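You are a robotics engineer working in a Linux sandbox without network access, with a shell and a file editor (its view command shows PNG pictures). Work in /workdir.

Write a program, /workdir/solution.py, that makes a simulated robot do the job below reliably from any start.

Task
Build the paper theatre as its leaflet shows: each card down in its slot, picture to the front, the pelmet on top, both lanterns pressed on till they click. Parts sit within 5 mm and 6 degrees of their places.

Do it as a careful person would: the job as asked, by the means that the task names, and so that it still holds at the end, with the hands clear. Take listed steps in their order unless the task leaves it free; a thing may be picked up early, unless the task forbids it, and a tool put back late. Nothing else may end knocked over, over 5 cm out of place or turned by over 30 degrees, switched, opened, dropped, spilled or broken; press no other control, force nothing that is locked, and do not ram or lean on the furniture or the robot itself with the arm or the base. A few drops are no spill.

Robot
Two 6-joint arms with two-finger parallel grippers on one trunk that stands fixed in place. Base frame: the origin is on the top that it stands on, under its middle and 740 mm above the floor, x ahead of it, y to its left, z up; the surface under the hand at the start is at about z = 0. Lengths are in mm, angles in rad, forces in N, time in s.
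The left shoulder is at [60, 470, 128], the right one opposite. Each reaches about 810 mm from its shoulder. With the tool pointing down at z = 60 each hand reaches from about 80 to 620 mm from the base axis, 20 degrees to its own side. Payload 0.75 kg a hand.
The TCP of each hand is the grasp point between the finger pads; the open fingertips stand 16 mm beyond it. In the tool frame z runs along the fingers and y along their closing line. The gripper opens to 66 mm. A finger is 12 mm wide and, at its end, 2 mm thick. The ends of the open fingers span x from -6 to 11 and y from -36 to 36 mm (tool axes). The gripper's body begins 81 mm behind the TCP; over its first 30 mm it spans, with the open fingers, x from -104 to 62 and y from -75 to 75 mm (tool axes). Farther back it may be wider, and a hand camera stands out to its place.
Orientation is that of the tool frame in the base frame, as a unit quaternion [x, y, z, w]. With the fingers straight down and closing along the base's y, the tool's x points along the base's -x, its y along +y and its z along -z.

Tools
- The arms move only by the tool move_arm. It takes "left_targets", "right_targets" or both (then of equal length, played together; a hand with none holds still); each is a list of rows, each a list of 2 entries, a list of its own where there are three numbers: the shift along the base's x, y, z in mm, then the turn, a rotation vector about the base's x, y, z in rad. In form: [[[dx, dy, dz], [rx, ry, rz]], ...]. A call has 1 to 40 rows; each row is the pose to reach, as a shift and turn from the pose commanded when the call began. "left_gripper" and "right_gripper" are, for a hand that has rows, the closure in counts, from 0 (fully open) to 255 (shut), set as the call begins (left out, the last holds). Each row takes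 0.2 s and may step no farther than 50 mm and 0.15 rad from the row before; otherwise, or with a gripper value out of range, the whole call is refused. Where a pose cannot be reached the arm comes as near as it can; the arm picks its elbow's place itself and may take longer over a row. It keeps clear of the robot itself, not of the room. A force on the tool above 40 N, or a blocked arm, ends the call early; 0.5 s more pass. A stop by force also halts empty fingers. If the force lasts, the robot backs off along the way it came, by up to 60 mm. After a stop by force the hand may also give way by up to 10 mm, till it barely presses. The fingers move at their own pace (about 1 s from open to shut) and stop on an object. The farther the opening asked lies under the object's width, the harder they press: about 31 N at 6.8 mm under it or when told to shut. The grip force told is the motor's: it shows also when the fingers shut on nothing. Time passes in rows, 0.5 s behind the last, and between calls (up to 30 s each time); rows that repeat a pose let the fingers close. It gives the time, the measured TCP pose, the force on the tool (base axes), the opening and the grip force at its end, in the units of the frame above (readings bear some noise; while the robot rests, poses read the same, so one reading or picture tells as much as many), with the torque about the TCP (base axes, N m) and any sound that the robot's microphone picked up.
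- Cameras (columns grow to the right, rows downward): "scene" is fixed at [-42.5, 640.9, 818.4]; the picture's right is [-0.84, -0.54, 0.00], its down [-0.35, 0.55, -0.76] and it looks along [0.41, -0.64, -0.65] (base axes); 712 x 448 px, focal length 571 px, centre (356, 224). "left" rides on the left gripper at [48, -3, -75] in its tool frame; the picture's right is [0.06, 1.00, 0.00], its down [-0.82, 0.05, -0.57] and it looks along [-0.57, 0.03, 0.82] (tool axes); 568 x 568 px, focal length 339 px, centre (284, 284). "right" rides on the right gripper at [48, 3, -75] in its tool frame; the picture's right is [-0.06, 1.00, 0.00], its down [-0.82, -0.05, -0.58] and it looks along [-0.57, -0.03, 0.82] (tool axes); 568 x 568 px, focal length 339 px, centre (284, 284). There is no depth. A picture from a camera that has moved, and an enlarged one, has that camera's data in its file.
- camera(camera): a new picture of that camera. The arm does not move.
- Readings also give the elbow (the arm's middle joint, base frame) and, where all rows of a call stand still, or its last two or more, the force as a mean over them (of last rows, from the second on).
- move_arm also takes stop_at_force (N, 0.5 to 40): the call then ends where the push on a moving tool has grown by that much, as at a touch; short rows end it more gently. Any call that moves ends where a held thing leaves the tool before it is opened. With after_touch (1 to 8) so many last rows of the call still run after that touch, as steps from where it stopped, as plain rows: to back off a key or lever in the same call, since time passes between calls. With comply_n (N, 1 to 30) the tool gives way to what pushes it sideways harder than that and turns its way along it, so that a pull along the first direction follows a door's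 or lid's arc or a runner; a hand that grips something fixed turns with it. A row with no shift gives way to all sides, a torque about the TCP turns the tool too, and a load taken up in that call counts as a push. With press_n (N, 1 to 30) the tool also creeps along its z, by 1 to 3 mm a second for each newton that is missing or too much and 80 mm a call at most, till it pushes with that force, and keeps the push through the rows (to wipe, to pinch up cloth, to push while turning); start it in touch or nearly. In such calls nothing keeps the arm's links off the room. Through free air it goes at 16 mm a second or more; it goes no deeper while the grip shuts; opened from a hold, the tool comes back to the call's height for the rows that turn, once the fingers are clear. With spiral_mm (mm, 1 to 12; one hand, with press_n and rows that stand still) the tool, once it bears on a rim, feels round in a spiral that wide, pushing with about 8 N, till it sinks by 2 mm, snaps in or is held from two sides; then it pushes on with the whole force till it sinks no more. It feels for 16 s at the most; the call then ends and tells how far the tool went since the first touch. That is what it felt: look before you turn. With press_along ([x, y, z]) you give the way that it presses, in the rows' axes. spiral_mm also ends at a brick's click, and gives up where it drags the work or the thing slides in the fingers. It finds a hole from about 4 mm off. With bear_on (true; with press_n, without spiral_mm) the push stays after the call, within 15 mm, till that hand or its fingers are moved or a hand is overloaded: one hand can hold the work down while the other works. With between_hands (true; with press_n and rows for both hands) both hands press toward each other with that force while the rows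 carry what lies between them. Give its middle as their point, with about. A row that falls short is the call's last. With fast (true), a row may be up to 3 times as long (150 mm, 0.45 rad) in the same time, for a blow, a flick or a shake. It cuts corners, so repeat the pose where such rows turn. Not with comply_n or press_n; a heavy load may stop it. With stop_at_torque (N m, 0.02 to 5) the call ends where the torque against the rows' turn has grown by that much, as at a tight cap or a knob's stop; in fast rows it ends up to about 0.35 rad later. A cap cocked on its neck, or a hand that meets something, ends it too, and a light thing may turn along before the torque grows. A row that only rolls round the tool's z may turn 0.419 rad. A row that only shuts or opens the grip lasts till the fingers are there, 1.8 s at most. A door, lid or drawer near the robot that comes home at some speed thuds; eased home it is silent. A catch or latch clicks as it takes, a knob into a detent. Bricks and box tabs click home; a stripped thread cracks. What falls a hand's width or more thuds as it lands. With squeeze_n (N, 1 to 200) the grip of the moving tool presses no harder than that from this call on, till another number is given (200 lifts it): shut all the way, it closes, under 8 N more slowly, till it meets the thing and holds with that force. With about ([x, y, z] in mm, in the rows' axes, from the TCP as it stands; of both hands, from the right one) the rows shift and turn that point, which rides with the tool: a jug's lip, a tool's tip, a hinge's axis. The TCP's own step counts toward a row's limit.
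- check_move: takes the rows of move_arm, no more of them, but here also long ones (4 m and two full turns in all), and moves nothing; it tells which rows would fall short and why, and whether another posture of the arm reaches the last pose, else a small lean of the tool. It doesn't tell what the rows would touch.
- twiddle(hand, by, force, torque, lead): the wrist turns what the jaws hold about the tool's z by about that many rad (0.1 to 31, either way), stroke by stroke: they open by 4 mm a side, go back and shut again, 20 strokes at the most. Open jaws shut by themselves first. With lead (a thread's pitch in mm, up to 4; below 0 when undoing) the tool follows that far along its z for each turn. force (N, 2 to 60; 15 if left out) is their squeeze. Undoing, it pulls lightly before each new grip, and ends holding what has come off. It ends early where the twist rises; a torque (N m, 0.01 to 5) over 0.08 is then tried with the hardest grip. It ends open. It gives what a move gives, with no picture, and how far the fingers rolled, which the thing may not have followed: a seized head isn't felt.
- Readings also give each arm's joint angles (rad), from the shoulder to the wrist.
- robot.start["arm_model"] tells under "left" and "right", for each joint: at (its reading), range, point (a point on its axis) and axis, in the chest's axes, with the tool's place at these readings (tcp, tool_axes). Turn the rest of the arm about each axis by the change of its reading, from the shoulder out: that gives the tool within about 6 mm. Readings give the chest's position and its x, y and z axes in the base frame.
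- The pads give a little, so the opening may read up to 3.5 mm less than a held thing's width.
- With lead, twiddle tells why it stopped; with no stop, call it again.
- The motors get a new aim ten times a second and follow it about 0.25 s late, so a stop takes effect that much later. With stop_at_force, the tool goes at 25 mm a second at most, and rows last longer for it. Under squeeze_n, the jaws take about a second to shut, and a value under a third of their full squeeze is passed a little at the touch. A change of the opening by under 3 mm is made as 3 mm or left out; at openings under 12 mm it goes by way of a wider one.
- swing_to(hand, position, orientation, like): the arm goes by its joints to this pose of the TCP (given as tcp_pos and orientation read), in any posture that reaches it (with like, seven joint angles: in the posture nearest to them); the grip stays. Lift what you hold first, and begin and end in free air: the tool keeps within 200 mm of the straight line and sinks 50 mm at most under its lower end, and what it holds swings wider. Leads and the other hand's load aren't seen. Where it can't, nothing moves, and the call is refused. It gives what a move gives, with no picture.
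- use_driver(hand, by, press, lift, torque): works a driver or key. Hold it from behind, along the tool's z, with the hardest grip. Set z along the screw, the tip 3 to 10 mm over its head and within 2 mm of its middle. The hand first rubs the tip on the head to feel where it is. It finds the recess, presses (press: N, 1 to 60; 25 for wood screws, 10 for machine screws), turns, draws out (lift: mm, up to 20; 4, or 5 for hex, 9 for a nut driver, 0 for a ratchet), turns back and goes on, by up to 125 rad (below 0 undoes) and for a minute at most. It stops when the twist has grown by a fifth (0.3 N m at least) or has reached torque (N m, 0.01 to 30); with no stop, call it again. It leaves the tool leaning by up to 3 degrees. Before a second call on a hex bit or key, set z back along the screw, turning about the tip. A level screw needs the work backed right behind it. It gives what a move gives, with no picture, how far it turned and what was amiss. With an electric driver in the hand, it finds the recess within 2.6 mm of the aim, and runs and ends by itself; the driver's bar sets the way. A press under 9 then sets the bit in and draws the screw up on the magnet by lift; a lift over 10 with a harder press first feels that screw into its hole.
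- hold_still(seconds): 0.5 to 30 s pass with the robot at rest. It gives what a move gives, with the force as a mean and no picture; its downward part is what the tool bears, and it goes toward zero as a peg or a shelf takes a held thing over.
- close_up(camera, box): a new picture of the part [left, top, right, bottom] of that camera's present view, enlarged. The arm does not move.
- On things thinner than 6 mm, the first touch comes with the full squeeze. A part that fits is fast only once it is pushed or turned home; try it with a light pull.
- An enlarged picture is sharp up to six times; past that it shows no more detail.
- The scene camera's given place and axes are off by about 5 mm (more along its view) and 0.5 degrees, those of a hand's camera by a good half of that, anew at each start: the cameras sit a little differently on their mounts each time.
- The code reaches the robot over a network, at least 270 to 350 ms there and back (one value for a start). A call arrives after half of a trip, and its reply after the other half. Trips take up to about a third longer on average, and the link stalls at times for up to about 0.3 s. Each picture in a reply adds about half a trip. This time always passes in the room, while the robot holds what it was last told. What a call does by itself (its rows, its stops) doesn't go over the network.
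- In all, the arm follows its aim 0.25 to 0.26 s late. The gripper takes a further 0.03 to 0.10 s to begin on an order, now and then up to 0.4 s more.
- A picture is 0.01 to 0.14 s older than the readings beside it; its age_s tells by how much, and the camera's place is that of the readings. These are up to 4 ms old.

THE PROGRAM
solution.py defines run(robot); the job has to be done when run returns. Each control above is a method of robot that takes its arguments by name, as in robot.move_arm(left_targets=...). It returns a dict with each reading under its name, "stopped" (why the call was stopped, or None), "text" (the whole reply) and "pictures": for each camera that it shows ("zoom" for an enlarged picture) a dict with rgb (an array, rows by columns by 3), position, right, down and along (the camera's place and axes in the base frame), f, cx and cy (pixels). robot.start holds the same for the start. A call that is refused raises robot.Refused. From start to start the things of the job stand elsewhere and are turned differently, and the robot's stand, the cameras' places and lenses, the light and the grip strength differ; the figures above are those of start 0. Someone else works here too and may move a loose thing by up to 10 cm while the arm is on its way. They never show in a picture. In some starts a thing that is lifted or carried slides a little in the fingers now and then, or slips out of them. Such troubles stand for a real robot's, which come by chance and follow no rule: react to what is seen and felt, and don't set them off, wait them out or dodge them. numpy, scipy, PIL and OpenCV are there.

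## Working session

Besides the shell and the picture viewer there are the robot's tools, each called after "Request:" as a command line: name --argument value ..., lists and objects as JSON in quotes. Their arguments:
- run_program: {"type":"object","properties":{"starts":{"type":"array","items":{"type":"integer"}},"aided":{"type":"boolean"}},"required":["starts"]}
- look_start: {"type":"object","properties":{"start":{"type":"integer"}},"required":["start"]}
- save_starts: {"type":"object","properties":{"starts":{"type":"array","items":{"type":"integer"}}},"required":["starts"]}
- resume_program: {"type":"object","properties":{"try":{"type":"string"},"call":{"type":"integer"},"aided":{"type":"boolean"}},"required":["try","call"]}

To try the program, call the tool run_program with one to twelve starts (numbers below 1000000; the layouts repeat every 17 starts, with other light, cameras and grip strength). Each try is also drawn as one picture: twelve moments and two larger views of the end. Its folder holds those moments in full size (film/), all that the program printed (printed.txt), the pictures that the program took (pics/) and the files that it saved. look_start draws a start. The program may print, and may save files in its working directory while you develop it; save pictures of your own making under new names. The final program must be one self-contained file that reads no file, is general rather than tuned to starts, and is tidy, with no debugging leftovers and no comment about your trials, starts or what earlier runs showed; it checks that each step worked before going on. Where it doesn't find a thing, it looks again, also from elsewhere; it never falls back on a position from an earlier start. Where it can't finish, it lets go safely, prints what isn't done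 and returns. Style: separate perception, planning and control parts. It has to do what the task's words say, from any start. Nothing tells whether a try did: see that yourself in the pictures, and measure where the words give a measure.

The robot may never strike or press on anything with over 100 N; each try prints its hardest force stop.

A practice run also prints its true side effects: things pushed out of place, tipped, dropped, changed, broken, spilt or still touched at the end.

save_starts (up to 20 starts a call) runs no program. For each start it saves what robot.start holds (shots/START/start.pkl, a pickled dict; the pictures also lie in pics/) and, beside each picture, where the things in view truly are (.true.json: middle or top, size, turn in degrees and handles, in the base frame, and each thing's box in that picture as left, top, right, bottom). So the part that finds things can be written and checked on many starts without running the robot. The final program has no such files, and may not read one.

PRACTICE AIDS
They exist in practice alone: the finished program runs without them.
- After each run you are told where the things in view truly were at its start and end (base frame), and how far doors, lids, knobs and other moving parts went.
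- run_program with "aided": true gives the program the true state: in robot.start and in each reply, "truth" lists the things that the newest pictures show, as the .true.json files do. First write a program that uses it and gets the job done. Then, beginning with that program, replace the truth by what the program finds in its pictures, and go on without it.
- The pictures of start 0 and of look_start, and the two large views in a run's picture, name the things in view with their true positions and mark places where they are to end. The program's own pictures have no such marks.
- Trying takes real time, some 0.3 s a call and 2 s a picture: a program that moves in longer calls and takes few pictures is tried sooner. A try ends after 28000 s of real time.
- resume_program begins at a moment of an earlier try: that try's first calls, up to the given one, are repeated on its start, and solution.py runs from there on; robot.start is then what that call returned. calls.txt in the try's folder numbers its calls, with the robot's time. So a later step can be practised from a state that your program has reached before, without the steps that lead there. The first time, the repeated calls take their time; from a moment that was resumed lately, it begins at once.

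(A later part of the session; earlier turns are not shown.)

Request:
run_program --starts '[98,101,102,103,104,105,106,107,108,109,110,111]'

```text
start 98: the program ran to its end; ended at 1111 s after 617 calls; force stops 0; side effects: none; picture: runs/040_start98/film.png
truly, at the start (base frame, mm): flower bed card middle [184.0, 128.0, 21.0], turned -90.0 degrees; goose card middle [234.0, 58.0, 37.0], turned -90.0 degrees; owl card middle [234.0, 198.0, 40.0], turned -90.0 degrees; cake card middle [234.0, 128.0, 45.0], turned -90.0 degrees; hills card middle [289.0, 128.0, 37.0], turned -90.0 degrees; night sky card middle [356.0, 128.0, 69.0], turned -90.0 degrees; blossom tree card middle [287.0, -278.0, 57.0], turned -90.0 degrees; blossom tree card middle [291.0, -418.0, 57.0], turned -90.0 degrees; fir tree card middle [287.0, -348.0, 60.0], turned -90.0 degrees; fir tree card middle [352.0, -423.0, 60.0], turned -90.0 degrees; curtain card middle [352.0, -351.0, 71.0], turned -90.0 degrees; curtain card middle [356.0, -265.0, 71.0], turned -90.0 degrees; red pelmet middle [234.0, -348.0, 25.0], turned -90.0 degrees; yellow lantern middle [179.0, -270.0, 27.0], turned -95.0 degrees; yellow lantern middle [188.0, -366.0, 27.0], turned -96.0 degrees; album leaflet middle [563.0, 550.0, 133.0], turned -90.0 degrees
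truly, at the end (base frame, mm): flower bed card middle [210.0, -115.0, 27.0], turned -89.0 degrees; goose card middle [234.0, -90.0, 43.0], turned -89.0 degrees; owl card middle [234.0, -141.0, 46.0], turned -89.0 degrees; cake card middle [258.0, -115.0, 51.0], turned -89.0 degrees; hills card middle [282.0, -114.0, 43.0], turned -89.0 degrees; night sky card middle [303.0, -114.0, 75.0], turned -89.0 degrees; blossom tree card middle [233.0, -45.0, 63.0], turned -90.0 degrees; blossom tree card middle [235.0, -186.0, 63.0], turned -89.0 degrees; fir tree card middle [257.0, -65.0, 66.0], turned -89.0 degrees; fir tree card middle [258.0, -165.0, 66.0], turned -89.0 degrees; curtain card middle [185.0, -40.0, 77.0], turned -89.0 degrees; curtain card middle [188.0, -190.0, 77.0], turned -89.0 degrees; red pelmet middle [188.0, -116.0, 153.0], turned -88.0 degrees; yellow lantern middle [186.0, -150.0, 33.0], turned -68.0 degrees; yellow lantern middle [185.0, -82.0, 33.0], turned -36.0 degrees; album front cover middle [262.0, 350.0, 18.0], turned -90.0 degrees
The theatre is built.

start 101: the program ran to its end; ended at 1063 s after 587 calls; force stops 0; side effects: none; picture: runs/040_start101/film.png
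truly, at the start (base frame, mm): flower bed card middle [234.0, 178.0, 21.0], turned -90.0 degrees; goose card middle [284.0, 108.0, 37.0], turned -90.0 degrees; owl card middle [284.0, 248.0, 40.0], turned -90.0 degrees; cake card middle [284.0, 178.0, 45.0], turned -90.0 degrees; hills card middle [339.0, 178.0, 37.0], turned -90.0 degrees; night sky card middle [406.0, 178.0, 69.0], turned -90.0 degrees; blossom tree card middle [338.0, -228.0, 57.0], turned -90.0 degrees; blossom tree card middle [341.0, -368.0, 57.0], turned -90.0 degrees; fir tree card middle [338.0, -298.0, 60.0], turned -90.0 degrees; fir tree card middle [403.0, -373.0, 60.0], turned -90.0 degrees; curtain card middle [402.0, -300.0, 71.0], turned -90.0 degrees; curtain card middle [406.0, -215.0, 71.0], turned -90.0 degrees; red pelmet middle [284.0, -298.0, 25.0], turned -90.0 degrees; yellow lantern middle [249.0, -276.0, 27.0], turned -72.0 degrees; yellow lantern middle [231.0, -377.0, 27.0], turned -93.0 degrees; theatre stage middle [299.0, -60.0, 15.0], turned -90.0 degrees
truly, at the end (base frame, mm): flower bed card middle [263.0, -58.0, 27.0], turned -90.0 degrees; goose card middle [287.0, -33.0, 43.0], turned -90.0 degrees; owl card middle [287.0, -83.0, 46.0], turned -89.0 degrees; cake card middle [311.0, -58.0, 51.0], turned -89.0 degrees; hills card middle [335.0, -57.0, 43.0], turned -90.0 degrees; night sky card middle [362.0, -57.0, 75.0], turned -90.0 degrees; blossom tree card middle [287.0, 12.0, 63.0], turned -90.0 degrees; blossom tree card middle [288.0, -129.0, 63.0], turned -90.0 degrees; fir tree card middle [311.0, -8.0, 66.0], turned -90.0 degrees; fir tree card middle [313.0, -109.0, 66.0], turned -90.0 degrees; curtain card middle [239.0, 16.0, 77.0],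 turned -89.0 degrees; curtain card middle [241.0, -134.0, 77.0], turned -89.0 degrees; red pelmet middle [241.0, -60.0, 153.0], turned -89.0 degrees; yellow lantern middle [239.0, -24.0, 33.0], turned 18.0 degrees; yellow lantern middle [239.0, -92.0, 33.0], turned -31.0 degrees; thumb nut middle [224.0, 475.0, 12.0], turned -90.0 degrees
The theatre is built.

start 102: the program ran to its end; ended at 1137 s after 637 calls; force stops 0; side effects: none; picture: runs/040_start102/film.png
truly, at the start (base frame, mm): flower bed card middle [234.0, 128.0, 21.0], turned -90.0 degrees; goose card middle [284.0, 58.0, 37.0], turned -90.0 degrees; owl card middle [284.0, 198.0, 40.0], turned -90.0 degrees; cake card middle [284.0, 128.0, 45.0], turned -90.0 degrees; hills card middle [339.0, 128.0, 37.0], turned -90.0 degrees; night sky card middle [406.0, 128.0, 69.0], turned -90.0 degrees; blossom tree card middle [338.0, -278.0, 57.0], turned -90.0 degrees; blossom tree card middle [341.0, -418.0, 57.0], turned -90.0 degrees; fir tree card middle [338.0, -348.0, 60.0], turned -90.0 degrees; fir tree card middle [403.0, -423.0, 60.0], turned -90.0 degrees; curtain card middle [402.0, -350.0, 71.0], turned -90.0 degrees; curtain card middle [406.0, -265.0, 71.0], turned -90.0 degrees; red pelmet middle [284.0, -348.0, 25.0], turned -90.0 degrees; yellow lantern middle [250.0, -316.0, 27.0], turned -82.0 degrees; yellow lantern middle [245.0, -402.0, 24.0], turned 172.0 degrees; theatre stage middle [299.0, -110.0, 15.0], turned -90.0 degrees
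truly, at the end (base frame, mm): flower bed card middle [261.0, -105.0, 27.0], turned -90.0 degrees; goose card middle [285.0, -81.0, 43.0], turned -90.0 degrees; owl card middle [285.0, -131.0, 46.0], turned -90.0 degrees; cake card middle [309.0, -105.0, 51.0], turned -90.0 degrees; hills card middle [333.0, -106.0, 43.0], turned -90.0 degrees; night sky card middle [355.0, -106.0, 75.0], turned -90.0 degrees; blossom tree card middle [286.0, -35.0, 63.0], turned -90.0 degrees; blossom tree card middle [285.0, -175.0, 63.0], turned -90.0 degrees; fir tree card middle [309.0, -56.0, 66.0], turned -90.0 degrees; fir tree card middle [309.0, -156.0, 66.0], turned -90.0 degrees; curtain card middle [238.0, -30.0, 77.0], turned -89.0 degrees; curtain card middle [238.0, -181.0, 77.0], turned -90.0 degrees; red pelmet middle [239.0, -106.0, 153.0], turned -89.0 degrees; yellow lantern middle [237.0, -71.0, 33.0], turned 7.0 degrees; yellow lantern middle [237.0, -139.0, 33.0], turned 121.0 degrees; spacer strip middle [362.0, 500.0, 15.0], turned -90.0 degrees
The theatre is built.

start 103: the program ran to its end; ended at 1136 s after 642 calls; force stops 0; side effects: none; picture: runs/040_start103/film.png
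truly, at the start (base frame, mm): flower bed card middle [234.0, 128.0, 21.0], turned -90.0 degrees; goose card middle [284.0, 58.0, 37.0], turned -90.0 degrees; owl card middle [284.0, 198.0, 40.0], turned -90.0 degrees; cake card middle [284.0, 128.0, 45.0], turned -90.0 degrees; hills card middle [339.0, 128.0, 37.0], turned -90.0 degrees; night sky card middle [406.0, 128.0, 69.0], turned -90.0 degrees; blossom tree card middle [337.0, -278.0, 57.0], turned -90.0 degrees; blossom tree card middle [341.0, -418.0, 57.0], turned -90.0 degrees; fir tree card middle [337.0, -348.0, 60.0], turned -90.0 degrees; fir tree card middle [402.0, -423.0, 60.0], turned -90.0 degrees; curtain card middle [402.0, -351.0, 71.0], turned -90.0 degrees; curtain card middle [406.0, -265.0, 71.0], turned -90.0 degrees; red pelmet middle [284.0, -348.0, 25.0], turned -90.0 degrees; yellow lantern middle [233.0, -327.0, 27.0], turned -102.0 degrees; yellow lantern middle [250.0, -391.0, 27.0], turned -97.0 degrees; spacer strip middle [362.0, 450.0, 15.0], turned -90.0 degrees
truly, at the end (base frame, mm): flower bed card middle [261.0, -110.0, 27.0], turned -89.0 degrees; goose card middle [285.0, -85.0, 43.0], turned -89.0 degrees; owl card middle [285.0, -135.0, 46.0], turned -89.0 degrees; cake card middle [309.0, -109.0, 51.0], turned -89.0 degrees; hills card middle [333.0, -109.0, 43.0], turned -89.0 degrees; night sky card middle [359.0, -109.0, 75.0], turned -89.0 degrees; blossom tree card middle [284.0, -39.0, 63.0], turned -89.0 degrees; blossom tree card middle [285.0, -179.0, 63.0], turned -89.0 degrees; fir tree card middle [308.0, -60.0, 66.0], turned -89.0 degrees; fir tree card middle [309.0, -160.0, 66.0], turned -89.0 degrees; curtain card middle [235.0, -35.0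, 77.0], turned -89.0 degrees; curtain card middle [237.0, -185.0, 77.0], turned -89.0 degrees; red pelmet middle [235.0, -111.0, 153.0], turned -89.0 degrees; yellow lantern middle [237.0, -76.0, 33.0], turned -45.0 degrees; yellow lantern middle [237.0, -144.0, 33.0], turned -8.0 degrees; spacer strip middle [362.0, 450.0, 15.0], turned -90.0 degrees
The theatre is built.

start 104: the program ran to its end; ended at 1223 s after 692 calls; force stops 0; side effects: none; picture: runs/040_start104/film.png
truly, at the start (base frame, mm): flower bed card middle [234.0, 178.0, 21.0], turned -90.0 degrees; goose card middle [284.0, 108.0, 37.0], turned -90.0 degrees; owl card middle [284.0, 248.0, 40.0], turned -90.0 degrees; cake card middle [284.0, 178.0, 45.0], turned -90.0 degrees; hills card middle [339.0, 178.0, 37.0], turned -90.0 degrees; night sky card middle [406.0, 178.0, 69.0], turned -90.0 degrees; blossom tree card middle [337.0, -228.0, 57.0], turned -90.0 degrees; blossom tree card middle [341.0, -368.0, 57.0], turned -90.0 degrees; fir tree card middle [337.0, -298.0, 60.0], turned -90.0 degrees; fir tree card middle [402.0, -373.0, 60.0], turned -90.0 degrees; curtain card middle [402.0, -301.0, 71.0], turned -90.0 degrees; curtain card middle [406.0, -215.0, 71.0], turned -90.0 degrees; red pelmet middle [284.0, -298.0, 25.0], turned -90.0 degrees; yellow lantern middle [223.0, -254.0, 24.0], turned -69.0 degrees; yellow lantern middle [234.0, -376.0, 27.0], turned -82.0 degrees; theatre stage middle [299.0, -60.0, 15.0], turned -90.0 degrees
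truly, at the end (base frame, mm): flower bed card middle [264.0, -62.0, 27.0], turned -91.0 degrees; goose card middle [288.0, -37.0, 43.0], turned -91.0 degrees; owl card middle [288.0, -88.0, 46.0], turned -91.0 degrees; cake card middle [312.0, -63.0, 51.0], turned -91.0 degrees; hills card middle [336.0, -64.0, 43.0], turned -91.0 degrees; night sky card middle [357.0, -63.0, 75.0], turned -91.0 degrees; blossom tree card middle [289.0, 8.0, 63.0], turned -90.0 degrees; blossom tree card middle [287.0, -133.0, 63.0], turned -91.0 degrees; fir tree card middle [313.0, -13.0, 66.0], turned -90.0 degrees; fir tree card middle [312.0, -113.0, 66.0], turned -90.0 degrees; curtain card middle [240.0, 14.0, 77.0], turned -90.0 degrees; curtain card middle [239.0, -137.0, 77.0], turned -90.0 degrees; red pelmet middle [238.0, -63.0, 153.0], turned -90.0 degrees; yellow lantern middle [240.0, -96.0, 33.0], turned 76.0 degrees; yellow lantern middle [240.0, -28.0, 33.0], turned -24.0 degrees; spacer strip middle [362.0, 500.0, 15.0], turned -90.0 degrees
The theatre is built.

start 105: the program ran to its end; ended at 1048 s after 594 calls; force stops 0; side effects: none; picture: runs/040_start105/film.png
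truly, at the start (base frame, mm): flower bed card middle [184.0, 128.0, 21.0], turned -90.0 degrees; goose card middle [234.0, 58.0, 37.0], turned -90.0 degrees; owl card middle [234.0, 198.0, 40.0], turned -90.0 degrees; cake card middle [234.0, 128.0, 45.0], turned -90.0 degrees; hills card middle [289.0, 128.0, 37.0], turned -90.0 degrees; night sky card middle [356.0, 128.0, 69.0], turned -90.0 degrees; blossom tree card middle [288.0, -278.0, 57.0], turned -90.0 degrees; blossom tree card middle [291.0, -418.0, 57.0], turned -90.0 degrees; fir tree card middle [288.0, -348.0, 60.0], turned -90.0 degrees; fir tree card middle [353.0, -423.0, 60.0], turned -90.0 degrees; curtain card middle [352.0, -350.0, 71.0], turned -90.0 degrees; curtain card middle [356.0, -265.0, 71.0], turned -90.0 degrees; red pelmet middle [234.0, -348.0, 25.0], turned -90.0 degrees; yellow lantern middle [190.0, -290.0, 27.0], turned -98.0 degrees; yellow lantern middle [193.0, -354.0, 27.0], turned -86.0 degrees; spacer strip middle [312.0, 450.0, 15.0], turned -90.0 degrees
truly, at the end (base frame, mm): flower bed card middle [213.0, -110.0, 27.0], turned -90.0 degrees; goose card middle [237.0, -86.0, 43.0], turned -90.0 degrees; owl card middle [237.0, -135.0, 46.0], turned -90.0 degrees; cake card middle [261.0, -110.0, 51.0], turned -90.0 degrees; hills card middle [285.0, -110.0, 43.0], turned -90.0 degrees; night sky card middle [312.0, -110.0, 75.0], turned -90.0 degrees; blossom tree card middle [237.0, -41.0, 63.0], turned -90.0 degrees; blossom tree card middle [237.0, -181.0, 63.0], turned -90.0 degrees; fir tree card middle [261.0, -61.0, 66.0], turned -90.0 degrees; fir tree card middle [261.0, -161.0, 66.0], turned -90.0 degrees; curtain card middle [188.0, -34.0,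 77.0], turned -90.0 degrees; curtain card middle [189.0, -185.0, 77.0], turned -89.0 degrees; red pelmet middle [188.0, -111.0, 153.0], turned -89.0 degrees; yellow lantern middle [189.0, -144.0, 33.0], turned -66.0 degrees; yellow lantern middle [189.0, -76.0, 33.0], turned -27.0 degrees; spacer strip middle [312.0, 500.0, 15.0], turned -90.0 degrees
The theatre is built.

start 106: the program ran to its end; ended at 1195 s after 683 calls; force stops 0; side effects: none; picture: runs/040_start106/film.png
truly, at the start (base frame, mm): flower bed card middle [184.0, 78.0, 21.0], turned -90.0 degrees; goose card middle [234.0, 8.0, 37.0], turned -90.0 degrees; owl card middle [234.0, 148.0, 40.0], turned -90.0 degrees; cake card middle [234.0, 78.0, 45.0], turned -90.0 degrees; hills card middle [289.0, 78.0, 37.0], turned -90.0 degrees; night sky card middle [356.0, 78.0, 69.0], turned -90.0 degrees; blossom tree card middle [288.0, -328.0, 57.0], turned -90.0 degrees; blossom tree card middle [291.0, -468.0, 57.0], turned -90.0 degrees; fir tree card middle [288.0, -398.0, 60.0], turned -90.0 degrees; fir tree card middle [353.0, -473.0, 60.0], turned -90.0 degrees; curtain card middle [352.0, -400.0, 71.0], turned -90.0 degrees; curtain card middle [356.0, -315.0, 71.0], turned -90.0 degrees; red pelmet middle [234.0, -398.0, 25.0], turned -90.0 degrees; yellow lantern middle [187.0, -350.0, 27.0], turned -111.0 degrees; yellow lantern middle [188.0, -436.0, 24.0], turned 177.0 degrees; album leaflet middle [563.0, 500.0, 133.0], turned -90.0 degrees
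truly, at the end (base frame, mm): flower bed card middle [213.0, -159.0, 27.0], turned -90.0 degrees; goose card middle [237.0, -134.0, 43.0], turned -90.0 degrees; owl card middle [237.0, -185.0, 46.0], turned -90.0 degrees; cake card middle [261.0, -159.0, 51.0], turned -90.0 degrees; hills card middle [285.0, -159.0, 43.0], turned -90.0 degrees; night sky card middle [306.0, -160.0, 75.0], turned -90.0 degrees; blossom tree card middle [237.0, -89.0, 63.0], turned -90.0 degrees; blossom tree card middle [237.0, -229.0, 63.0], turned -90.0 degrees; fir tree card middle [261.0, -109.0, 66.0], turned -90.0 degrees; fir tree card middle [261.0, -209.0, 66.0], turned -90.0 degrees; curtain card middle [189.0, -83.0, 77.0], turned -89.0 degrees; curtain card middle [190.0, -235.0, 77.0], turned -89.0 degrees; red pelmet middle [190.0, -159.0, 153.0], turned -89.0 degrees; yellow lantern middle [189.0, -125.0, 33.0], turned -49.0 degrees; yellow lantern middle [189.0, -193.0, 33.0], turned 130.0 degrees; spacer strip middle [312.0, 450.0, 15.0], turned -90.0 degrees
The theatre is built.

start 107: the program ran to its end; ended at 1053 s after 609 calls; force stops 0; side effects: none; picture: runs/040_start107/film.png
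truly, at the start (base frame, mm): flower bed card middle [184.0, 178.0, 21.0], turned -90.0 degrees; goose card middle [234.0, 108.0, 37.0], turned -90.0 degrees; cake card middle [234.0, 178.0, 45.0], turned -90.0 degrees; hills card middle [289.0, 178.0, 37.0], turned -90.0 degrees; night sky card middle [356.0, 178.0, 69.0], turned -90.0 degrees; blossom tree card middle [287.0, -228.0, 57.0], turned -90.0 degrees; blossom tree card middle [291.0, -368.0, 57.0], turned -90.0 degrees; fir tree card middle [287.0, -298.0, 60.0], turned -90.0 degrees; fir tree card middle [352.0, -373.0, 60.0], turned -90.0 degrees; curtain card middle [352.0, -301.0, 71.0], turned -90.0 degrees; curtain card middle [356.0, -215.0, 71.0], turned -90.0 degrees; red pelmet middle [234.0, -298.0, 25.0], turned -90.0 degrees; yellow lantern middle [190.0, -292.0, 27.0], turned -97.0 degrees; yellow lantern middle [194.0, -351.0, 27.0], turned -102.0 degrees; theatre stage middle [249.0, -60.0, 15.0], turned -90.0 degrees; theatre leaflet middle [533.0, -123.0, 133.0], turned -98.0 degrees
truly, at the end (base frame, mm): flower bed card middle [214.0, -62.0, 27.0], turned -90.0 degrees; goose card middle [238.0, -37.0, 43.0], turned -90.0 degrees; owl card middle [238.0, -87.0, 46.0], turned -90.0 degrees; cake card middle [262.0, -62.0, 51.0], turned -90.0 degrees; hills card middle [286.0, -63.0, 43.0], turned -90.0 degrees; night sky card middle [312.0, -63.0, 75.0], turned -90.0 degrees; blossom tree card middle [238.0, 7.0, 63.0], turned -90.0 degrees; blossom tree card middle [237.0, -133.0, 63.0], turned -90.0 degrees; fir tree card middle [262.0, -13.0, 66.0], turned -90.0 degrees; fir tree card middle [261.0, -113.0, 66.0], turned -90.0 degrees; curtain card middle [189.0, 14.0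, 77.0], turned -90.0 degrees; curtain card middle [190.0, -138.0, 77.0], turned -90.0 degrees; red pelmet middle [190.0, -63.0, 153.0], turned -89.0 degrees; yellow lantern middle [190.0, -28.0, 33.0], turned -66.0 degrees; yellow lantern middle [190.0, -96.0, 33.0], turned -43.0 degrees; spacer strip middle [312.0, 500.0, 15.0], turned -90.0 degrees
The theatre is built.

start 108: the program ran to its end; ended at 1086 s after 598 calls; force stops 0; side effects: none; picture: runs/040_start108/film.png
truly, at the start (base frame, mm): flower bed card middle [234.0, 78.0, 21.0], turned -90.0 degrees; goose card middle [284.0, 8.0, 37.0], turned -90.0 degrees; cake card middle [284.0, 78.0, 45.0], turned -90.0 degrees; hills card middle [339.0, 78.0, 37.0], turned -90.0 degrees; night sky card middle [406.0, 78.0, 69.0], turned -90.0 degrees; blossom tree card middle [338.0, -328.0, 57.0], turned -90.0 degrees; blossom tree card middle [341.0, -468.0, 57.0], turned -90.0 degrees; fir tree card middle [338.0, -398.0, 60.0], turned -90.0 degrees; fir tree card middle [403.0, -473.0, 60.0], turned -90.0 degrees; curtain card middle [402.0, -400.0, 71.0], turned -90.0 degrees; curtain card middle [406.0, -315.0, 71.0], turned -90.0 degrees; red pelmet middle [284.0, -398.0, 25.0], turned -90.0 degrees; yellow lantern middle [236.0, -361.0, 27.0], turned -95.0 degrees; yellow lantern middle [241.0, -460.0, 27.0], turned -109.0 degrees; spacer strip middle [362.0, 450.0, 15.0], turned -90.0 degrees; spacer strip middle [362.0, 500.0, 15.0], turned -90.0 degrees
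truly, at the end (base frame, mm): flower bed card middle [262.0, -161.0, 27.0], turned -90.0 degrees; goose card middle [286.0, -137.0, 43.0], turned -90.0 degrees; owl card middle [286.0, -186.0, 46.0], turned -90.0 degrees; cake card middle [310.0, -162.0, 51.0], turned -90.0 degrees; hills card middle [334.0, -161.0, 43.0], turned -90.0 degrees; night sky card middle [358.0, -162.0, 75.0], turned -90.0 degrees; blossom tree card middle [286.0, -91.0, 63.0], turned -90.0 degrees; blossom tree card middle [286.0, -232.0, 63.0], turned -90.0 degrees; fir tree card middle [310.0, -112.0, 66.0], turned -90.0 degrees; fir tree card middle [312.0, -211.0, 66.0], turned -90.0 degrees; curtain card middle [238.0, -87.0, 77.0], turned -89.0 degrees; curtain card middle [240.0, -237.0, 77.0], turned -89.0 degrees; red pelmet middle [240.0, -163.0, 153.0], turned -89.0 degrees; yellow lantern middle [238.0, -128.0, 33.0], turned -26.0 degrees; yellow lantern middle [238.0, -196.0, 33.0], turned -24.0 degrees; album front cover middle [312.0, 300.0, 18.0], turned -90.0 degrees
The theatre is built.

start 109: the program ran to its end; ended at 1128 s after 641 calls; force stops 0; side effects: none; picture: runs/040_start109/film.png
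truly, at the start (base frame, mm): flower bed card middle [234.0, 178.0, 21.0], turned -90.0 degrees; goose card middle [284.0, 108.0, 37.0], turned -90.0 degrees; owl card middle [284.0, 248.0, 40.0], turned -90.0 degrees; cake card middle [284.0, 178.0, 45.0], turned -90.0 degrees; hills card middle [339.0, 178.0, 37.0], turned -90.0 degrees; night sky card middle [406.0, 178.0, 69.0], turned -90.0 degrees; blossom tree card middle [338.0, -228.0, 57.0], turned -90.0 degrees; blossom tree card middle [341.0, -368.0, 57.0], turned -90.0 degrees; fir tree card middle [338.0, -298.0, 60.0], turned -90.0 degrees; fir tree card middle [403.0, -373.0, 60.0], turned -90.0 degrees; curtain card middle [402.0, -300.0, 71.0], turned -90.0 degrees; curtain card middle [406.0, -215.0, 71.0], turned -90.0 degrees; red pelmet middle [284.0, -298.0, 25.0], turned -90.0 degrees; yellow lantern middle [247.0, -284.0, 27.0], turned -101.0 degrees; yellow lantern middle [232.0, -362.0, 27.0], turned -85.0 degrees; theatre stage middle [299.0, -60.0, 15.0], turned -90.0 degrees
truly, at the end (base frame, mm): flower bed card middle [263.0, -61.0, 27.0], turned -91.0 degrees; goose card middle [288.0, -38.0, 43.0], turned -91.0 degrees; owl card middle [286.0, -87.0, 46.0], turned -91.0 degrees; cake card middle [311.0, -62.0, 51.0], turned -91.0 degrees; hills card middle [335.0, -63.0, 43.0], turned -91.0 degrees; night sky card middle [356.0, -64.0, 75.0], turned -91.0 degrees; blossom tree card middle [288.0, 8.0, 63.0], turned -91.0 degrees; blossom tree card middle [285.0, -133.0, 63.0], turned -91.0 degrees; fir tree card middle [312.0, -13.0, 66.0], turned -91.0 degrees; fir tree card middle [310.0, -113.0, 66.0], turned -91.0 degrees; curtain card middle [239.0, 14.0, 77.0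], turned -90.0 degrees; curtain card middle [238.0, -136.0, 77.0], turned -91.0 degrees; red pelmet middle [238.0, -62.0, 153.0], turned -90.0 degrees; yellow lantern middle [240.0, -27.0, 33.0], turned -11.0 degrees; yellow lantern middle [238.0, -95.0, 33.0], turned -27.0 degrees; spacer strip middle [362.0, 500.0, 15.0], turned -90.0 degrees
The theatre is built.

start 110: the program ran to its end; ended at 1042 s after 593 calls; force stops 0; side effects: none; picture: runs/040_start110/film.png
truly, at the start (base frame, mm): flower bed card middle [234.0, 178.0, 21.0], turned -90.0 degrees; goose card middle [284.0, 108.0, 37.0], turned -90.0 degrees; owl card middle [284.0, 248.0, 40.0], turned -90.0 degrees; cake card middle [284.0, 178.0, 45.0], turned -90.0 degrees; hills card middle [339.0, 178.0, 37.0], turned -90.0 degrees; night sky card middle [406.0, 178.0, 69.0], turned -90.0 degrees; blossom tree card middle [338.0, -228.0, 57.0], turned -90.0 degrees; blossom tree card middle [341.0, -368.0, 57.0], turned -90.0 degrees; fir tree card middle [338.0, -298.0, 60.0], turned -90.0 degrees; fir tree card middle [403.0, -373.0, 60.0], turned -90.0 degrees; curtain card middle [402.0, -300.0, 71.0], turned -90.0 degrees; curtain card middle [406.0, -215.0, 71.0], turned -90.0 degrees; red pelmet middle [284.0, -298.0, 25.0], turned -90.0 degrees; yellow lantern middle [229.0, -244.0, 27.0], turned -100.0 degrees; yellow lantern middle [229.0, -320.0, 27.0], turned -92.0 degrees; theatre stage middle [299.0, -60.0, 15.0], turned -90.0 degrees
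truly, at the end (base frame, mm): flower bed card middle [263.0, -59.0, 27.0], turned -90.0 degrees; goose card middle [287.0, -34.0, 43.0], turned -89.0 degrees; owl card middle [287.0, -84.0, 46.0], turned -89.0 degrees; cake card middle [311.0, -59.0, 51.0], turned -90.0 degrees; hills card middle [335.0, -59.0, 43.0], turned -90.0 degrees; night sky card middle [356.0, -59.0, 75.0], turned -90.0 degrees; blossom tree card middle [286.0, 11.0, 63.0], turned -89.0 degrees; blossom tree card middle [288.0, -130.0, 63.0], turned -90.0 degrees; fir tree card middle [311.0, -10.0, 66.0], turned -89.0 degrees; fir tree card middle [311.0, -110.0, 66.0], turned -89.0 degrees; curtain card middle [239.0, 15.0, 77.0], turned -89.0 degrees; curtain card middle [241.0, -135.0, 77.0], turned -89.0 degrees; red pelmet middle [241.0, -63.0, 153.0], turned -88.0 degrees; yellow lantern middle [239.0, -94.0, 33.0], turned -71.0 degrees; yellow lantern middle [239.0, -26.0, 33.0], turned -29.0 degrees; thumb nut middle [224.0, 475.0, 12.0], turned -90.0 degrees
The theatre is built.

start 111: the program ran to its end; ended at 1213 s after 674 calls; force stops 0; side effects: none; picture: runs/040_start111/film.png
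truly, at the start (base frame, mm): flower bed card middle [184.0, 128.0, 21.0], turned -90.0 degrees; goose card middle [234.0, 58.0, 37.0], turned -90.0 degrees; owl card middle [234.0, 198.0, 40.0], turned -90.0 degrees; cake card middle [234.0, 128.0, 45.0], turned -90.0 degrees; hills card middle [289.0, 128.0, 37.0], turned -90.0 degrees; night sky card middle [356.0, 128.0, 69.0], turned -90.0 degrees; blossom tree card middle [288.0, -278.0, 57.0], turned -90.0 degrees; blossom tree card middle [291.0, -418.0, 57.0], turned -90.0 degrees; fir tree card middle [288.0, -348.0, 60.0], turned -90.0 degrees; fir tree card middle [353.0, -423.0, 60.0], turned -90.0 degrees; curtain card middle [352.0, -350.0, 71.0], turned -90.0 degrees; curtain card middle [356.0, -265.0, 71.0], turned -90.0 degrees; red pelmet middle [234.0, -348.0, 25.0], turned -90.0 degrees; yellow lantern middle [195.0, -324.0, 27.0], turned -85.0 degrees; yellow lantern middle [181.0, -382.0, 24.0], turned -97.0 degrees; album leaflet middle [562.0, 550.0, 133.0], turned -90.0 degrees
truly, at the end (base frame, mm): flower bed card middle [215.0, -109.0, 27.0], turned -90.0 degrees; goose card middle [239.0, -84.0, 43.0], turned -90.0 degrees; owl card middle [239.0, -134.0, 46.0], turned -90.0 degrees; cake card middle [263.0, -109.0, 51.0], turned -90.0 degrees; hills card middle [287.0, -109.0, 43.0], turned -90.0 degrees; night sky card middle [313.0, -109.0, 75.0], turned -90.0 degrees; blossom tree card middle [239.0, -39.0, 63.0], turned -90.0 degrees; blossom tree card middle [239.0, -179.0, 63.0], turned -91.0 degrees; fir tree card middle [263.0, -59.0, 66.0], turned -90.0 degrees; fir tree card middle [262.0, -159.0, 66.0], turned -90.0 degrees; curtain card middle [191.0, -34.0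, 77.0], turned -89.0 degrees; curtain card middle [192.0, -184.0, 77.0], turned -90.0 degrees; red pelmet middle [193.0, -110.0, 153.0], turned -89.0 degrees; yellow lantern middle [191.0, -75.0, 33.0], turned -26.0 degrees; yellow lantern middle [191.0, -143.0, 33.0], turned 116.0 degrees; spacer strip middle [312.0, 450.0, 15.0], turned -90.0 degrees
The theatre is built.
```

```bash
cd /workdir; ls runs/040_start110; python3 dev/tab.py 040; for d in runs/03[7-9]_start* runs/040_start*; do echo -n "$d "; grep "placed pelmet" $d/notes.txt | tail -1; done | awk '{$2="";$3="";$4=""; print}' | tr -s ' '
```

```text
calls.txt
film
film.png
log.pkl
notes.txt
pics
printed.txt
solution.py
start98 lantern/r0:47 lantern/r0:41 flower/l24:29 goose/r16:31S2 owl/l40:40 cake/l32:35 rowof/l24:29 firtre/r0:36 firtre/r0:35 blossom/r0:34 blossom/r0:36 nights/l32:30 leftcu/r0:43S2 rightc/r0:33 pelmet/r0:71W2
start101 lantern/r0:44 lantern/r0:42 flower/l16:30 goose/l16:29 owl/l24:36 cake/l24:36 rowof/l16:35 firtre/r8:38 firtre/r0:35 blossom/r8:34 blossom/r0:37S1 nights/l24:35S5 leftcu/r16:30 rightc/r0:34 pelmet/r0:45
start102 lantern/r0:47 lantern/r25:28 lantern/r0:58P2 flower/l32:31S2 goose/r24:30 owl/l40:35 cake/l32:34 rowof/l24:37 firtre/r0:44 firtre/r0:36 blossom/r0:35 blossom/r0:32 nights/l40:32 leftcu/r8:34 rightc/r0:32 pelmet/r0:42
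start103 lantern/r0:46 lantern/r0:44 flower/r32:31 goose/r24:29S1 owl/l40:31 cake/l32:34S1 rowof/l24:31 firtre/r0:37 firtre/r0:42S6 blossom/r0:34 blossom/r0:33 nights/l40:31 leftcu/r0:36 rightc/r0:45 pelmet/r0:92W3
start104 lantern/r0:45 lantern/r35:3['FAULT a lantern does not lie as it seemed to'] lantern/r35:29 lantern/r0:40 flower/l16:30 goose/l16:32 owl/l32:38 cake/l24:34 rowof/l16:73A3 firtre/r8:39 firtre/r0:36 blossom/r8:34 blossom/r0:39 nights/l32:32 leftcu/r16:38 rightc/r0:33 pelmet/r0:69W2
start105 lantern/r0:47 lantern/r0:41 flower/l24:28 goose/r16:29 owl/l32:35 cake/l32:34 rowof/l24:30 firtre/r0:36 firtre/r0:37 blossom/r0:33 blossom/r0:32 nights/l32:36 leftcu/r0:34 rightc/r0:34 pelmet/r0:61W1
start106 lantern/r0:47 lantern/r0:28 lantern/r45:27 lantern/r0:46 flower/r16:29 goose/r8:29 owl/r40:30 cake/r16:33 rowof/l40:30 firtre/r0:40 firtre/r0:36 blossom/r0:36 blossom/r0:34 nights/r40:37 leftcu/r0:35 rightc/r0:40 pelmet/r0:78W2
start107 lantern/r0:57 lantern/r0:43 flower/l16:32 goose/l16:30 owl/l24:35 cake/l16:37 rowof/l8:50A2 firtre/r0:43S1 firtre/r0:36 blossom/r8:29 blossom/r0:31 nights/l24:31 leftcu/r8:34 rightc/r0:31 pelmet/r0:41
start108 lantern/r0:50 lantern/r0:49 flower/r16:28 goose/r8:32S1 owl/r40:30 cake/r16:32 rowof/l48:28 firtre/r0:39 firtre/r0:40 blossom/r0:42 blossom/r0:33 nights/r48:37S1 leftcu/r0:31 rightc/r0:37 pelmet/r0:44
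start109 lantern/r0:56 lantern/r0:41 flower/l16:31 goose/l16:30 owl/l24:45S1 cake/l24:42S1 rowof/l16:51A2 firtre/r8:37 firtre/r0:37S1 blossom/r16:30 blossom/r0:32 nights/l24:35 leftcu/r16:34 rightc/r0:35 pelmet/r0:59W1
start110 lantern/r0:47 lantern/r0:46 flower/l16:30 goose/l16:30 owl/l24:34 cake/l24:34 rowof/l16:32 firtre/r8:37 firtre/r0:39 blossom/r8:34 blossom/r0:33 nights/l24:33 leftcu/r16:38 rightc/r0:34 pelmet/r0:44
start111 lantern/r0:46 lantern/r30:28 lantern/r45:28 lantern/r0:60P2 flower/l24:28 goose/r16:33 owl/l32:43 cake/l24:35 rowof/l24:30 firtre/r0:37 firtre/r0:43 blossom/r0:32 blossom/r0:31 nights/l32:30 leftcu/r0:37 rightc/r0:36 pelmet/r0:45
runs/037_start67 [ 1.47 0.03 0.95 -0.04 1.17 1.11] 1.00
runs/037_start68 [-2.17 0.69 0.94 -0.1 -0.84 1. ] 1.00
runs/037_start69 [ 0.33 0.27 0.79 -0.05 0.34 1.33] 1.00
runs/037_start70 [-1.36 0.23 1.03 -0.1 -1.13 1.25] 1.00
runs/037_start71 [ 1.21 0.55 0.83 -0.03 1.28 1.31] 1.00
runs/037_start72 [ 1.52 0.91 0.33 -0.14 0.6 0.79] 1.00
runs/037_start73 placed pelmet [ 1.75 0.04 1.35 -0.19 1.48 1.16] 1.00
runs/037_start76 [ 0.3 1.9 0.59 -0.01 0.4 1.37] 1.00
runs/037_start77 [ 1.43 0.55 0.8 -0.07 1.1 1.19] 1.00
runs/037_start78 [ 1.62 -0.36 0.92 -0.02 1.02 1. ] 1.00
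runs/038_start73 [ 1.11 0.68 0.91 -0.12 1.01 1.16] 1.00
runs/038_start74 [ 1.34 -0.02 0.74 -0.04 1.15 1.18] 1.00
runs/038_start79 [ 1.48 0.19 1.21 -0.12 1.27 1.17] 1.00
runs/038_start80 [ 1.58 -0.27 1.05 -0.14 1.4 1. ] 1.00
runs/038_start81 [ 0.47 0.3 0.65 -0.02 0.8 1.24] 1.00
runs/038_start82 [-2.2 -0.15 0.64 0. -1. 1.12] 1.00
runs/038_start83 [-1.82 0.54 0.28 -0.06 -0.96 0.76] 1.00
runs/038_start84 [ 1.47 -0.26 1.02 0.04 1.23 1.12] 1.00
runs/038_start85 [ 0.13 0.6 1.07 -0.11 0.34 1.22] 1.00
runs/038_start86 [ 0.36 0.13 1.03 -0.1 0.84 1.07] 1.00
runs/038_start87 [ 1.14 1.21 0.65 -0.12 0.03 1.11] 1.00
runs/038_start91 [ 1.33 0.61 0.92 -0.16 1.33 1.22] 1.00
runs/039_start100 [-0.29 0.76 1.05 -0.13 0.02 0.76] 1.00
runs/039_start88 [-0.54 0.09 0.82 -0.1 0.34 1.17] 1.00
runs/039_start89 [ 0.26 0.79 0.19 -0.13 0.22 1.22] 1.00
runs/039_start90 [ 1.33 0.58 0.86 -0.12 0.63 0.93] 1.00
runs/039_start92 [ 0.94 0.42 1.02 -0.1 0.59 1.03] 1.00
runs/039_start93 [ 0.01 0.64 0.83 -0.11 -0.09 0.6 ] 1.00
runs/039_start94 [ 0.64 -0.3 0.44 -0.13 0.7 0.86] 1.00
runs/039_start95 [ 1.01 0.32 0.85 -0.03 1.08 1.27] 1.00
runs/039_start96 [ 0.67 0.48 1. -0.06 0.18 0.8 ] 1.00
runs/039_start97 [-1.17 0.38 1.34 -0.25 -0.3 1.13] 1.00
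runs/039_start98 pelmet [ 1.15 1. 1.13 -0.18 0.44 0.97] 1.00
runs/040_start101 [ 1.32 -0.31 1.3 -0.07 1.22 0.99] 1.00
runs/040_start102 [ 1.18 0.28 1.11 -0.11 1.16 1.18] 1.00
runs/040_start103 [-1.89 -0.21 0.35 -0.01 -0.88 0.83] 1.00
runs/040_start104 [-1.61 0.21 0.2 -0.21 -0.81 0.77] 1.00
runs/040_start105 [-1.05 0.51 0.49 -0.24 -0.74 1.12] 1.00
runs/040_start106 [ 1.31 0.92 0.15 -0.1 0.48 0.67] 1.00
runs/040_start107 [-0.4 0.57 0.68 -0.03 0.27 1.33] 1.00
runs/040_start108 [ 1.32 0.38 1.68 -0.17 1.19 0.96] 1.00
runs/040_start109 [-1. 0.29 0.2 -0.1 -0.58 1.08] 1.00
runs/040_start110 [ 1.11 -1.02 1.17 0.08 0.87 1.07] 1.00
runs/040_start111 [ 1.33 0.16 0.93 -0.08 1.04 1.09] 1.00
runs/040_start98 [ 1.33 0.86 0.8 -0.15 0.68 0.96] 1.00
```

```bash
cd /workdir && awk '/plan pelmet/{f=1} f' runs/040_start110/notes.txt; grep -n "PELMET\|CURTAIN" src/d_kit.py
```

```text
[547] plan pelmet right tilt 0.00 178.00
[551]     lower [-2.49 -0.33 30.7 ] 0.00 [-1.9 -1.4  5.9]
[552]     lower [-0.77  0.57 27.89] 0.00 [-0.3  1.7  7.9]
[553]     lower [-0.29 -0.04 25.52] 0.00 [0.8 1.6 5.5]
[554]     lower [-0.34  0.13 22.4 ] 0.00 [-0.6  1.1  7.6]
[555]     lower [-0.1   0.19 19.19] 0.00 [-0.2  1.9  7.1]
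[556]     lower [ 0.05  0.35 16.37] 0.00 [-0.4  0.8  7.9]
[557]     lower [ 0.28 -0.5  12.86] 0.00 [0.7 0.9 8.4]
[558]     lower [ 0.15 -0.41 10.34] 0.48 [0.8 1.6 8.7]
[559]     lower [ 0.49 -0.35  7.33] 0.00 [0.4 0.8 7.3]
[560]     lower [ 0.02 -0.46  3.51] 0.00 [1.  1.4 8.1]
[561]     lower [-0.05 -0.43  1.01] 0.00 [ 1.6 -1.1  7.4]
[562]     lower [ 0.02 -0.18 -0.8 ] 0.00 [ 0.7 -0.9  7.3]
[563] gripped 10.40 [-0.44  0.59  1.48  0.05 -0.5  -0.68]
[566]   stage [-1.04  0.75  0.85 -0.12 -0.01  0.06] 0.99 147
[568]   held [-0.76  1.94  0.45 -0.14 -2.46 -0.58] 0.99
[569]   stage [ 0.06  0.05  0.7  -0.09  0.01 -0.  ] 1.00 147
[570]   curtain [ 0.12 -0.01 -0.17 -0.25 -0.03  0.15] 0.95
[570]   curtain [ 0.07  0.02 -0.11 -0.37 -0.03  0.5 ] 0.97
[570]   tops [ 0.06 -0.05]
[572]   held [-0.18  0.16  0.4   0.03 -0.1   0.16] 1.00
[573]     trim [ 0.78  0.66 -0.43  0.71 -0.32 -0.11]
[574]     trim [-0.77  0.27  0.37 -0.23 -0.33 -0.22]
[575]     trim [-0.67  0.39 -0.11 -0.39 -0.33 -0.3 ]
[576]     trim [-0.57  0.69 -0.31 -0.39 -0.33 -0.3 ]
[576] AT [ 0.59 -0.67  3.31] [-0.39 -0.33 -0.3 ]
[577]     lower [ 0.25 -0.68  3.41] 0.00 [10.6 17.8  4.3]
[578]     lower [-0.31 -0.71 -0.28] 0.00 [10.1 17.1  3.7]
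[579]   held [-0.08  0.27 -0.29  0.02  0.31 -0.03] 1.00
[579]   ends [-4.26 -5.87] [-0.45 -0.44 -5.07]
[580]     lower [-0.48 -0.43  2.93] 0.00 [ 9.  18.4  3.8]
[581]     lower [-0.79 -0.51  0.65] 0.00 [ 9.  17.4  7.2]
[582]   twist [ -0.83  -0.52 -10.67] [0.74 0.5  0.97] [ 1.4 -0.1 -4.4]
[583]   twist [ -0.77  -0.48 -10.47] [0.82 0.43 1.46] [ 2.8  3.4 -1.4]
[584]   twist [  0.28  -1.1  -10.09] [0.88 0.52 2.26] [-4.3 -6.2 -8.6]
[585]   held [-0.44  0.    0.35 -0.64  0.74  0.31] 0.98
[585]   ends [ -9.34 -10.13] [-0.31 -1.26 -9.74]
[589]   stage [-0.41  0.18  0.75 -0.07 -0.01  0.43] 1.00 148
[590]   curtain [ 0.1   0.02  0.3   0.55 -0.23  0.95] 0.94
[590]   curtain [-0.03  0.58 -0.96  0.45  1.57  1.03] 0.97
[590]   tops [-0.28  3.25]
[591] placed pelmet [ 1.11 -1.02  1.17  0.08  0.87  1.07] 1.00
[591]   home [ 1.11 -1.02  1.17  0.08  0.87  1.07]
119:LEFT_CURTAIN = Card('left curtain', [closed(DRAPE)], 18, [(5, 102)])
120:RIGHT_CURTAIN = Card('right curtain', [closed([(-right, up) for right, up in DRAPE[::-1]])], 18, [(-5, 102)])
121:PELMET = Pelmet()
122:PELMET_SLOT, PELMET_PLACE = (-35, 0, 0), (-60, 0, LEFT_CURTAIN.height)
123:CURTAIN_SPAN = 156.0    # between the middles of the curtains' tops
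153:    (LEFT_CURTAIN, 1, (85, 5), (-60, 83)),
154:    (RIGHT_CURTAIN, 1, (85, 75), (-60, -83)),
```

```bash
cd /workdir && cat dev/build.py && python3 dev/build.py final && python3 dev/undefined.py; awk 'length>120' solution.py | wc -l; grep -nE "note|_traceback|open\(|pickle|truth|start [0-9]|TODO|debug" solution.py; sed -n 1,60p solution.py
```

```text
"""python3 dev/build.py [final] [extra.py] [runs/X:call]: concatenates src/*.py into solution.py
(final: without note() lines and wrapper; runs/X:call replays that log's first calls, for resume_program)"""
import glob, re, sys
parts=[open(f).read().strip('\n') for f in sorted(glob.glob('/workdir/src/*.py'))]
text='\n\n\n'.join(parts)+'\n'
if 'final' in sys.argv:
    text=text.replace('def note(*words):\n    pass\n\n\n','')
    text=''.join(l for l in text.splitlines(True) if not re.match(r'\s*note\(',l))
else:
    for f in sys.argv[1:]:
        if ':' in f: text+='\n_RESUME = (%r, %s)\n'%('/workdir/'+f.split(':')[0],f.split(':')[1])
        else: text+='\n\n'+open(f).read()
    text+=open('/workdir/dev/devtail.py').read()
compile(text,'solution.py','exec')
open('/workdir/solution.py','w').write(text)
print(len(text.splitlines()),'lines')
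2265 lines
unused local eye in seen_from
unused local margin in seen_from
unused local x in on_face
unused local eye in edges_from
unused local x in slot_rim
unused local y in slot_rim
unused local half in slot_rim
unused local opening in finger_edges
unused local tool in finger_solids
unused local opening in finger_solids
unused local values in misses
unused local yaw_deg in planar_guesses
unused local heights in planar_guesses
unused local point in floors_at
unused local without in solids
unused local without in card_points
unused local skin in swept
unused local step in swept
unused local ceiling in route
unused local merit in vantages
unused local room in clearings
unused local others in clearings
unused local self in rows_between
unused local at in nudge
unused local view in find_racks
unused local taken in spot_lantern
unused run
longest line 120 0 over 120
0
"""Builds the paper theatre: lanterns, cards and pelmet, in the order of its leaflet."""
import functools
import itertools
from contextlib import suppress
from dataclasses import dataclass, replace

import cv2
import numpy as np
from scipy.optimize import least_squares, minimize
from scipy.spatial import ConvexHull
from scipy.spatial.distance import cdist
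from scipy.spatial.transform import Rotation


# ======================================================================================================
# Geometry: poses are 4 x 4 matrices, lengths in mm, angles in rad
# ======================================================================================================

X, Y, Z = np.eye(3)


def turn(rotvec):
    return cv2.Rodrigues(np.asarray(rotvec, float))[0]


def rotvec_of(rotation):
    return Rotation.from_matrix(rotation).as_rotvec()


def pose(position=(0, 0, 0), rotation=np.eye(3)):
    matrix = np.eye(4)
    matrix[:3, :3], matrix[:3, 3] = rotation, position
    return matrix


def twist(six):
    """The pose given by a shift and a rotation vector."""
    return pose(six[:3], turn(six[3:]))


def inverse(matrix):
    return pose(-matrix[:3, :3].T @ matrix[:3, 3], matrix[:3, :3].T)


def apply(matrix, points):
    return np.asarray(points, float) @ matrix[:3, :3].T + matrix[:3, 3]


def nudged(matrix, six):
    """The pose shifted along, and turned about, the outer frame's axes."""
    return pose(matrix[:3, 3] + six[:3], turn(six[3:]) @ matrix[:3, :3])


def shifted(matrix, shift):
    return pose(matrix[:3, 3] + shift, matrix[:3, :3])


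def gap(start, end):
    """The nudge that leads from one pose to another."""
    return np.r_[end[:3, 3] - start[:3, 3], rotvec_of(end[:3, :3] @ start[:3, :3].T)]
```

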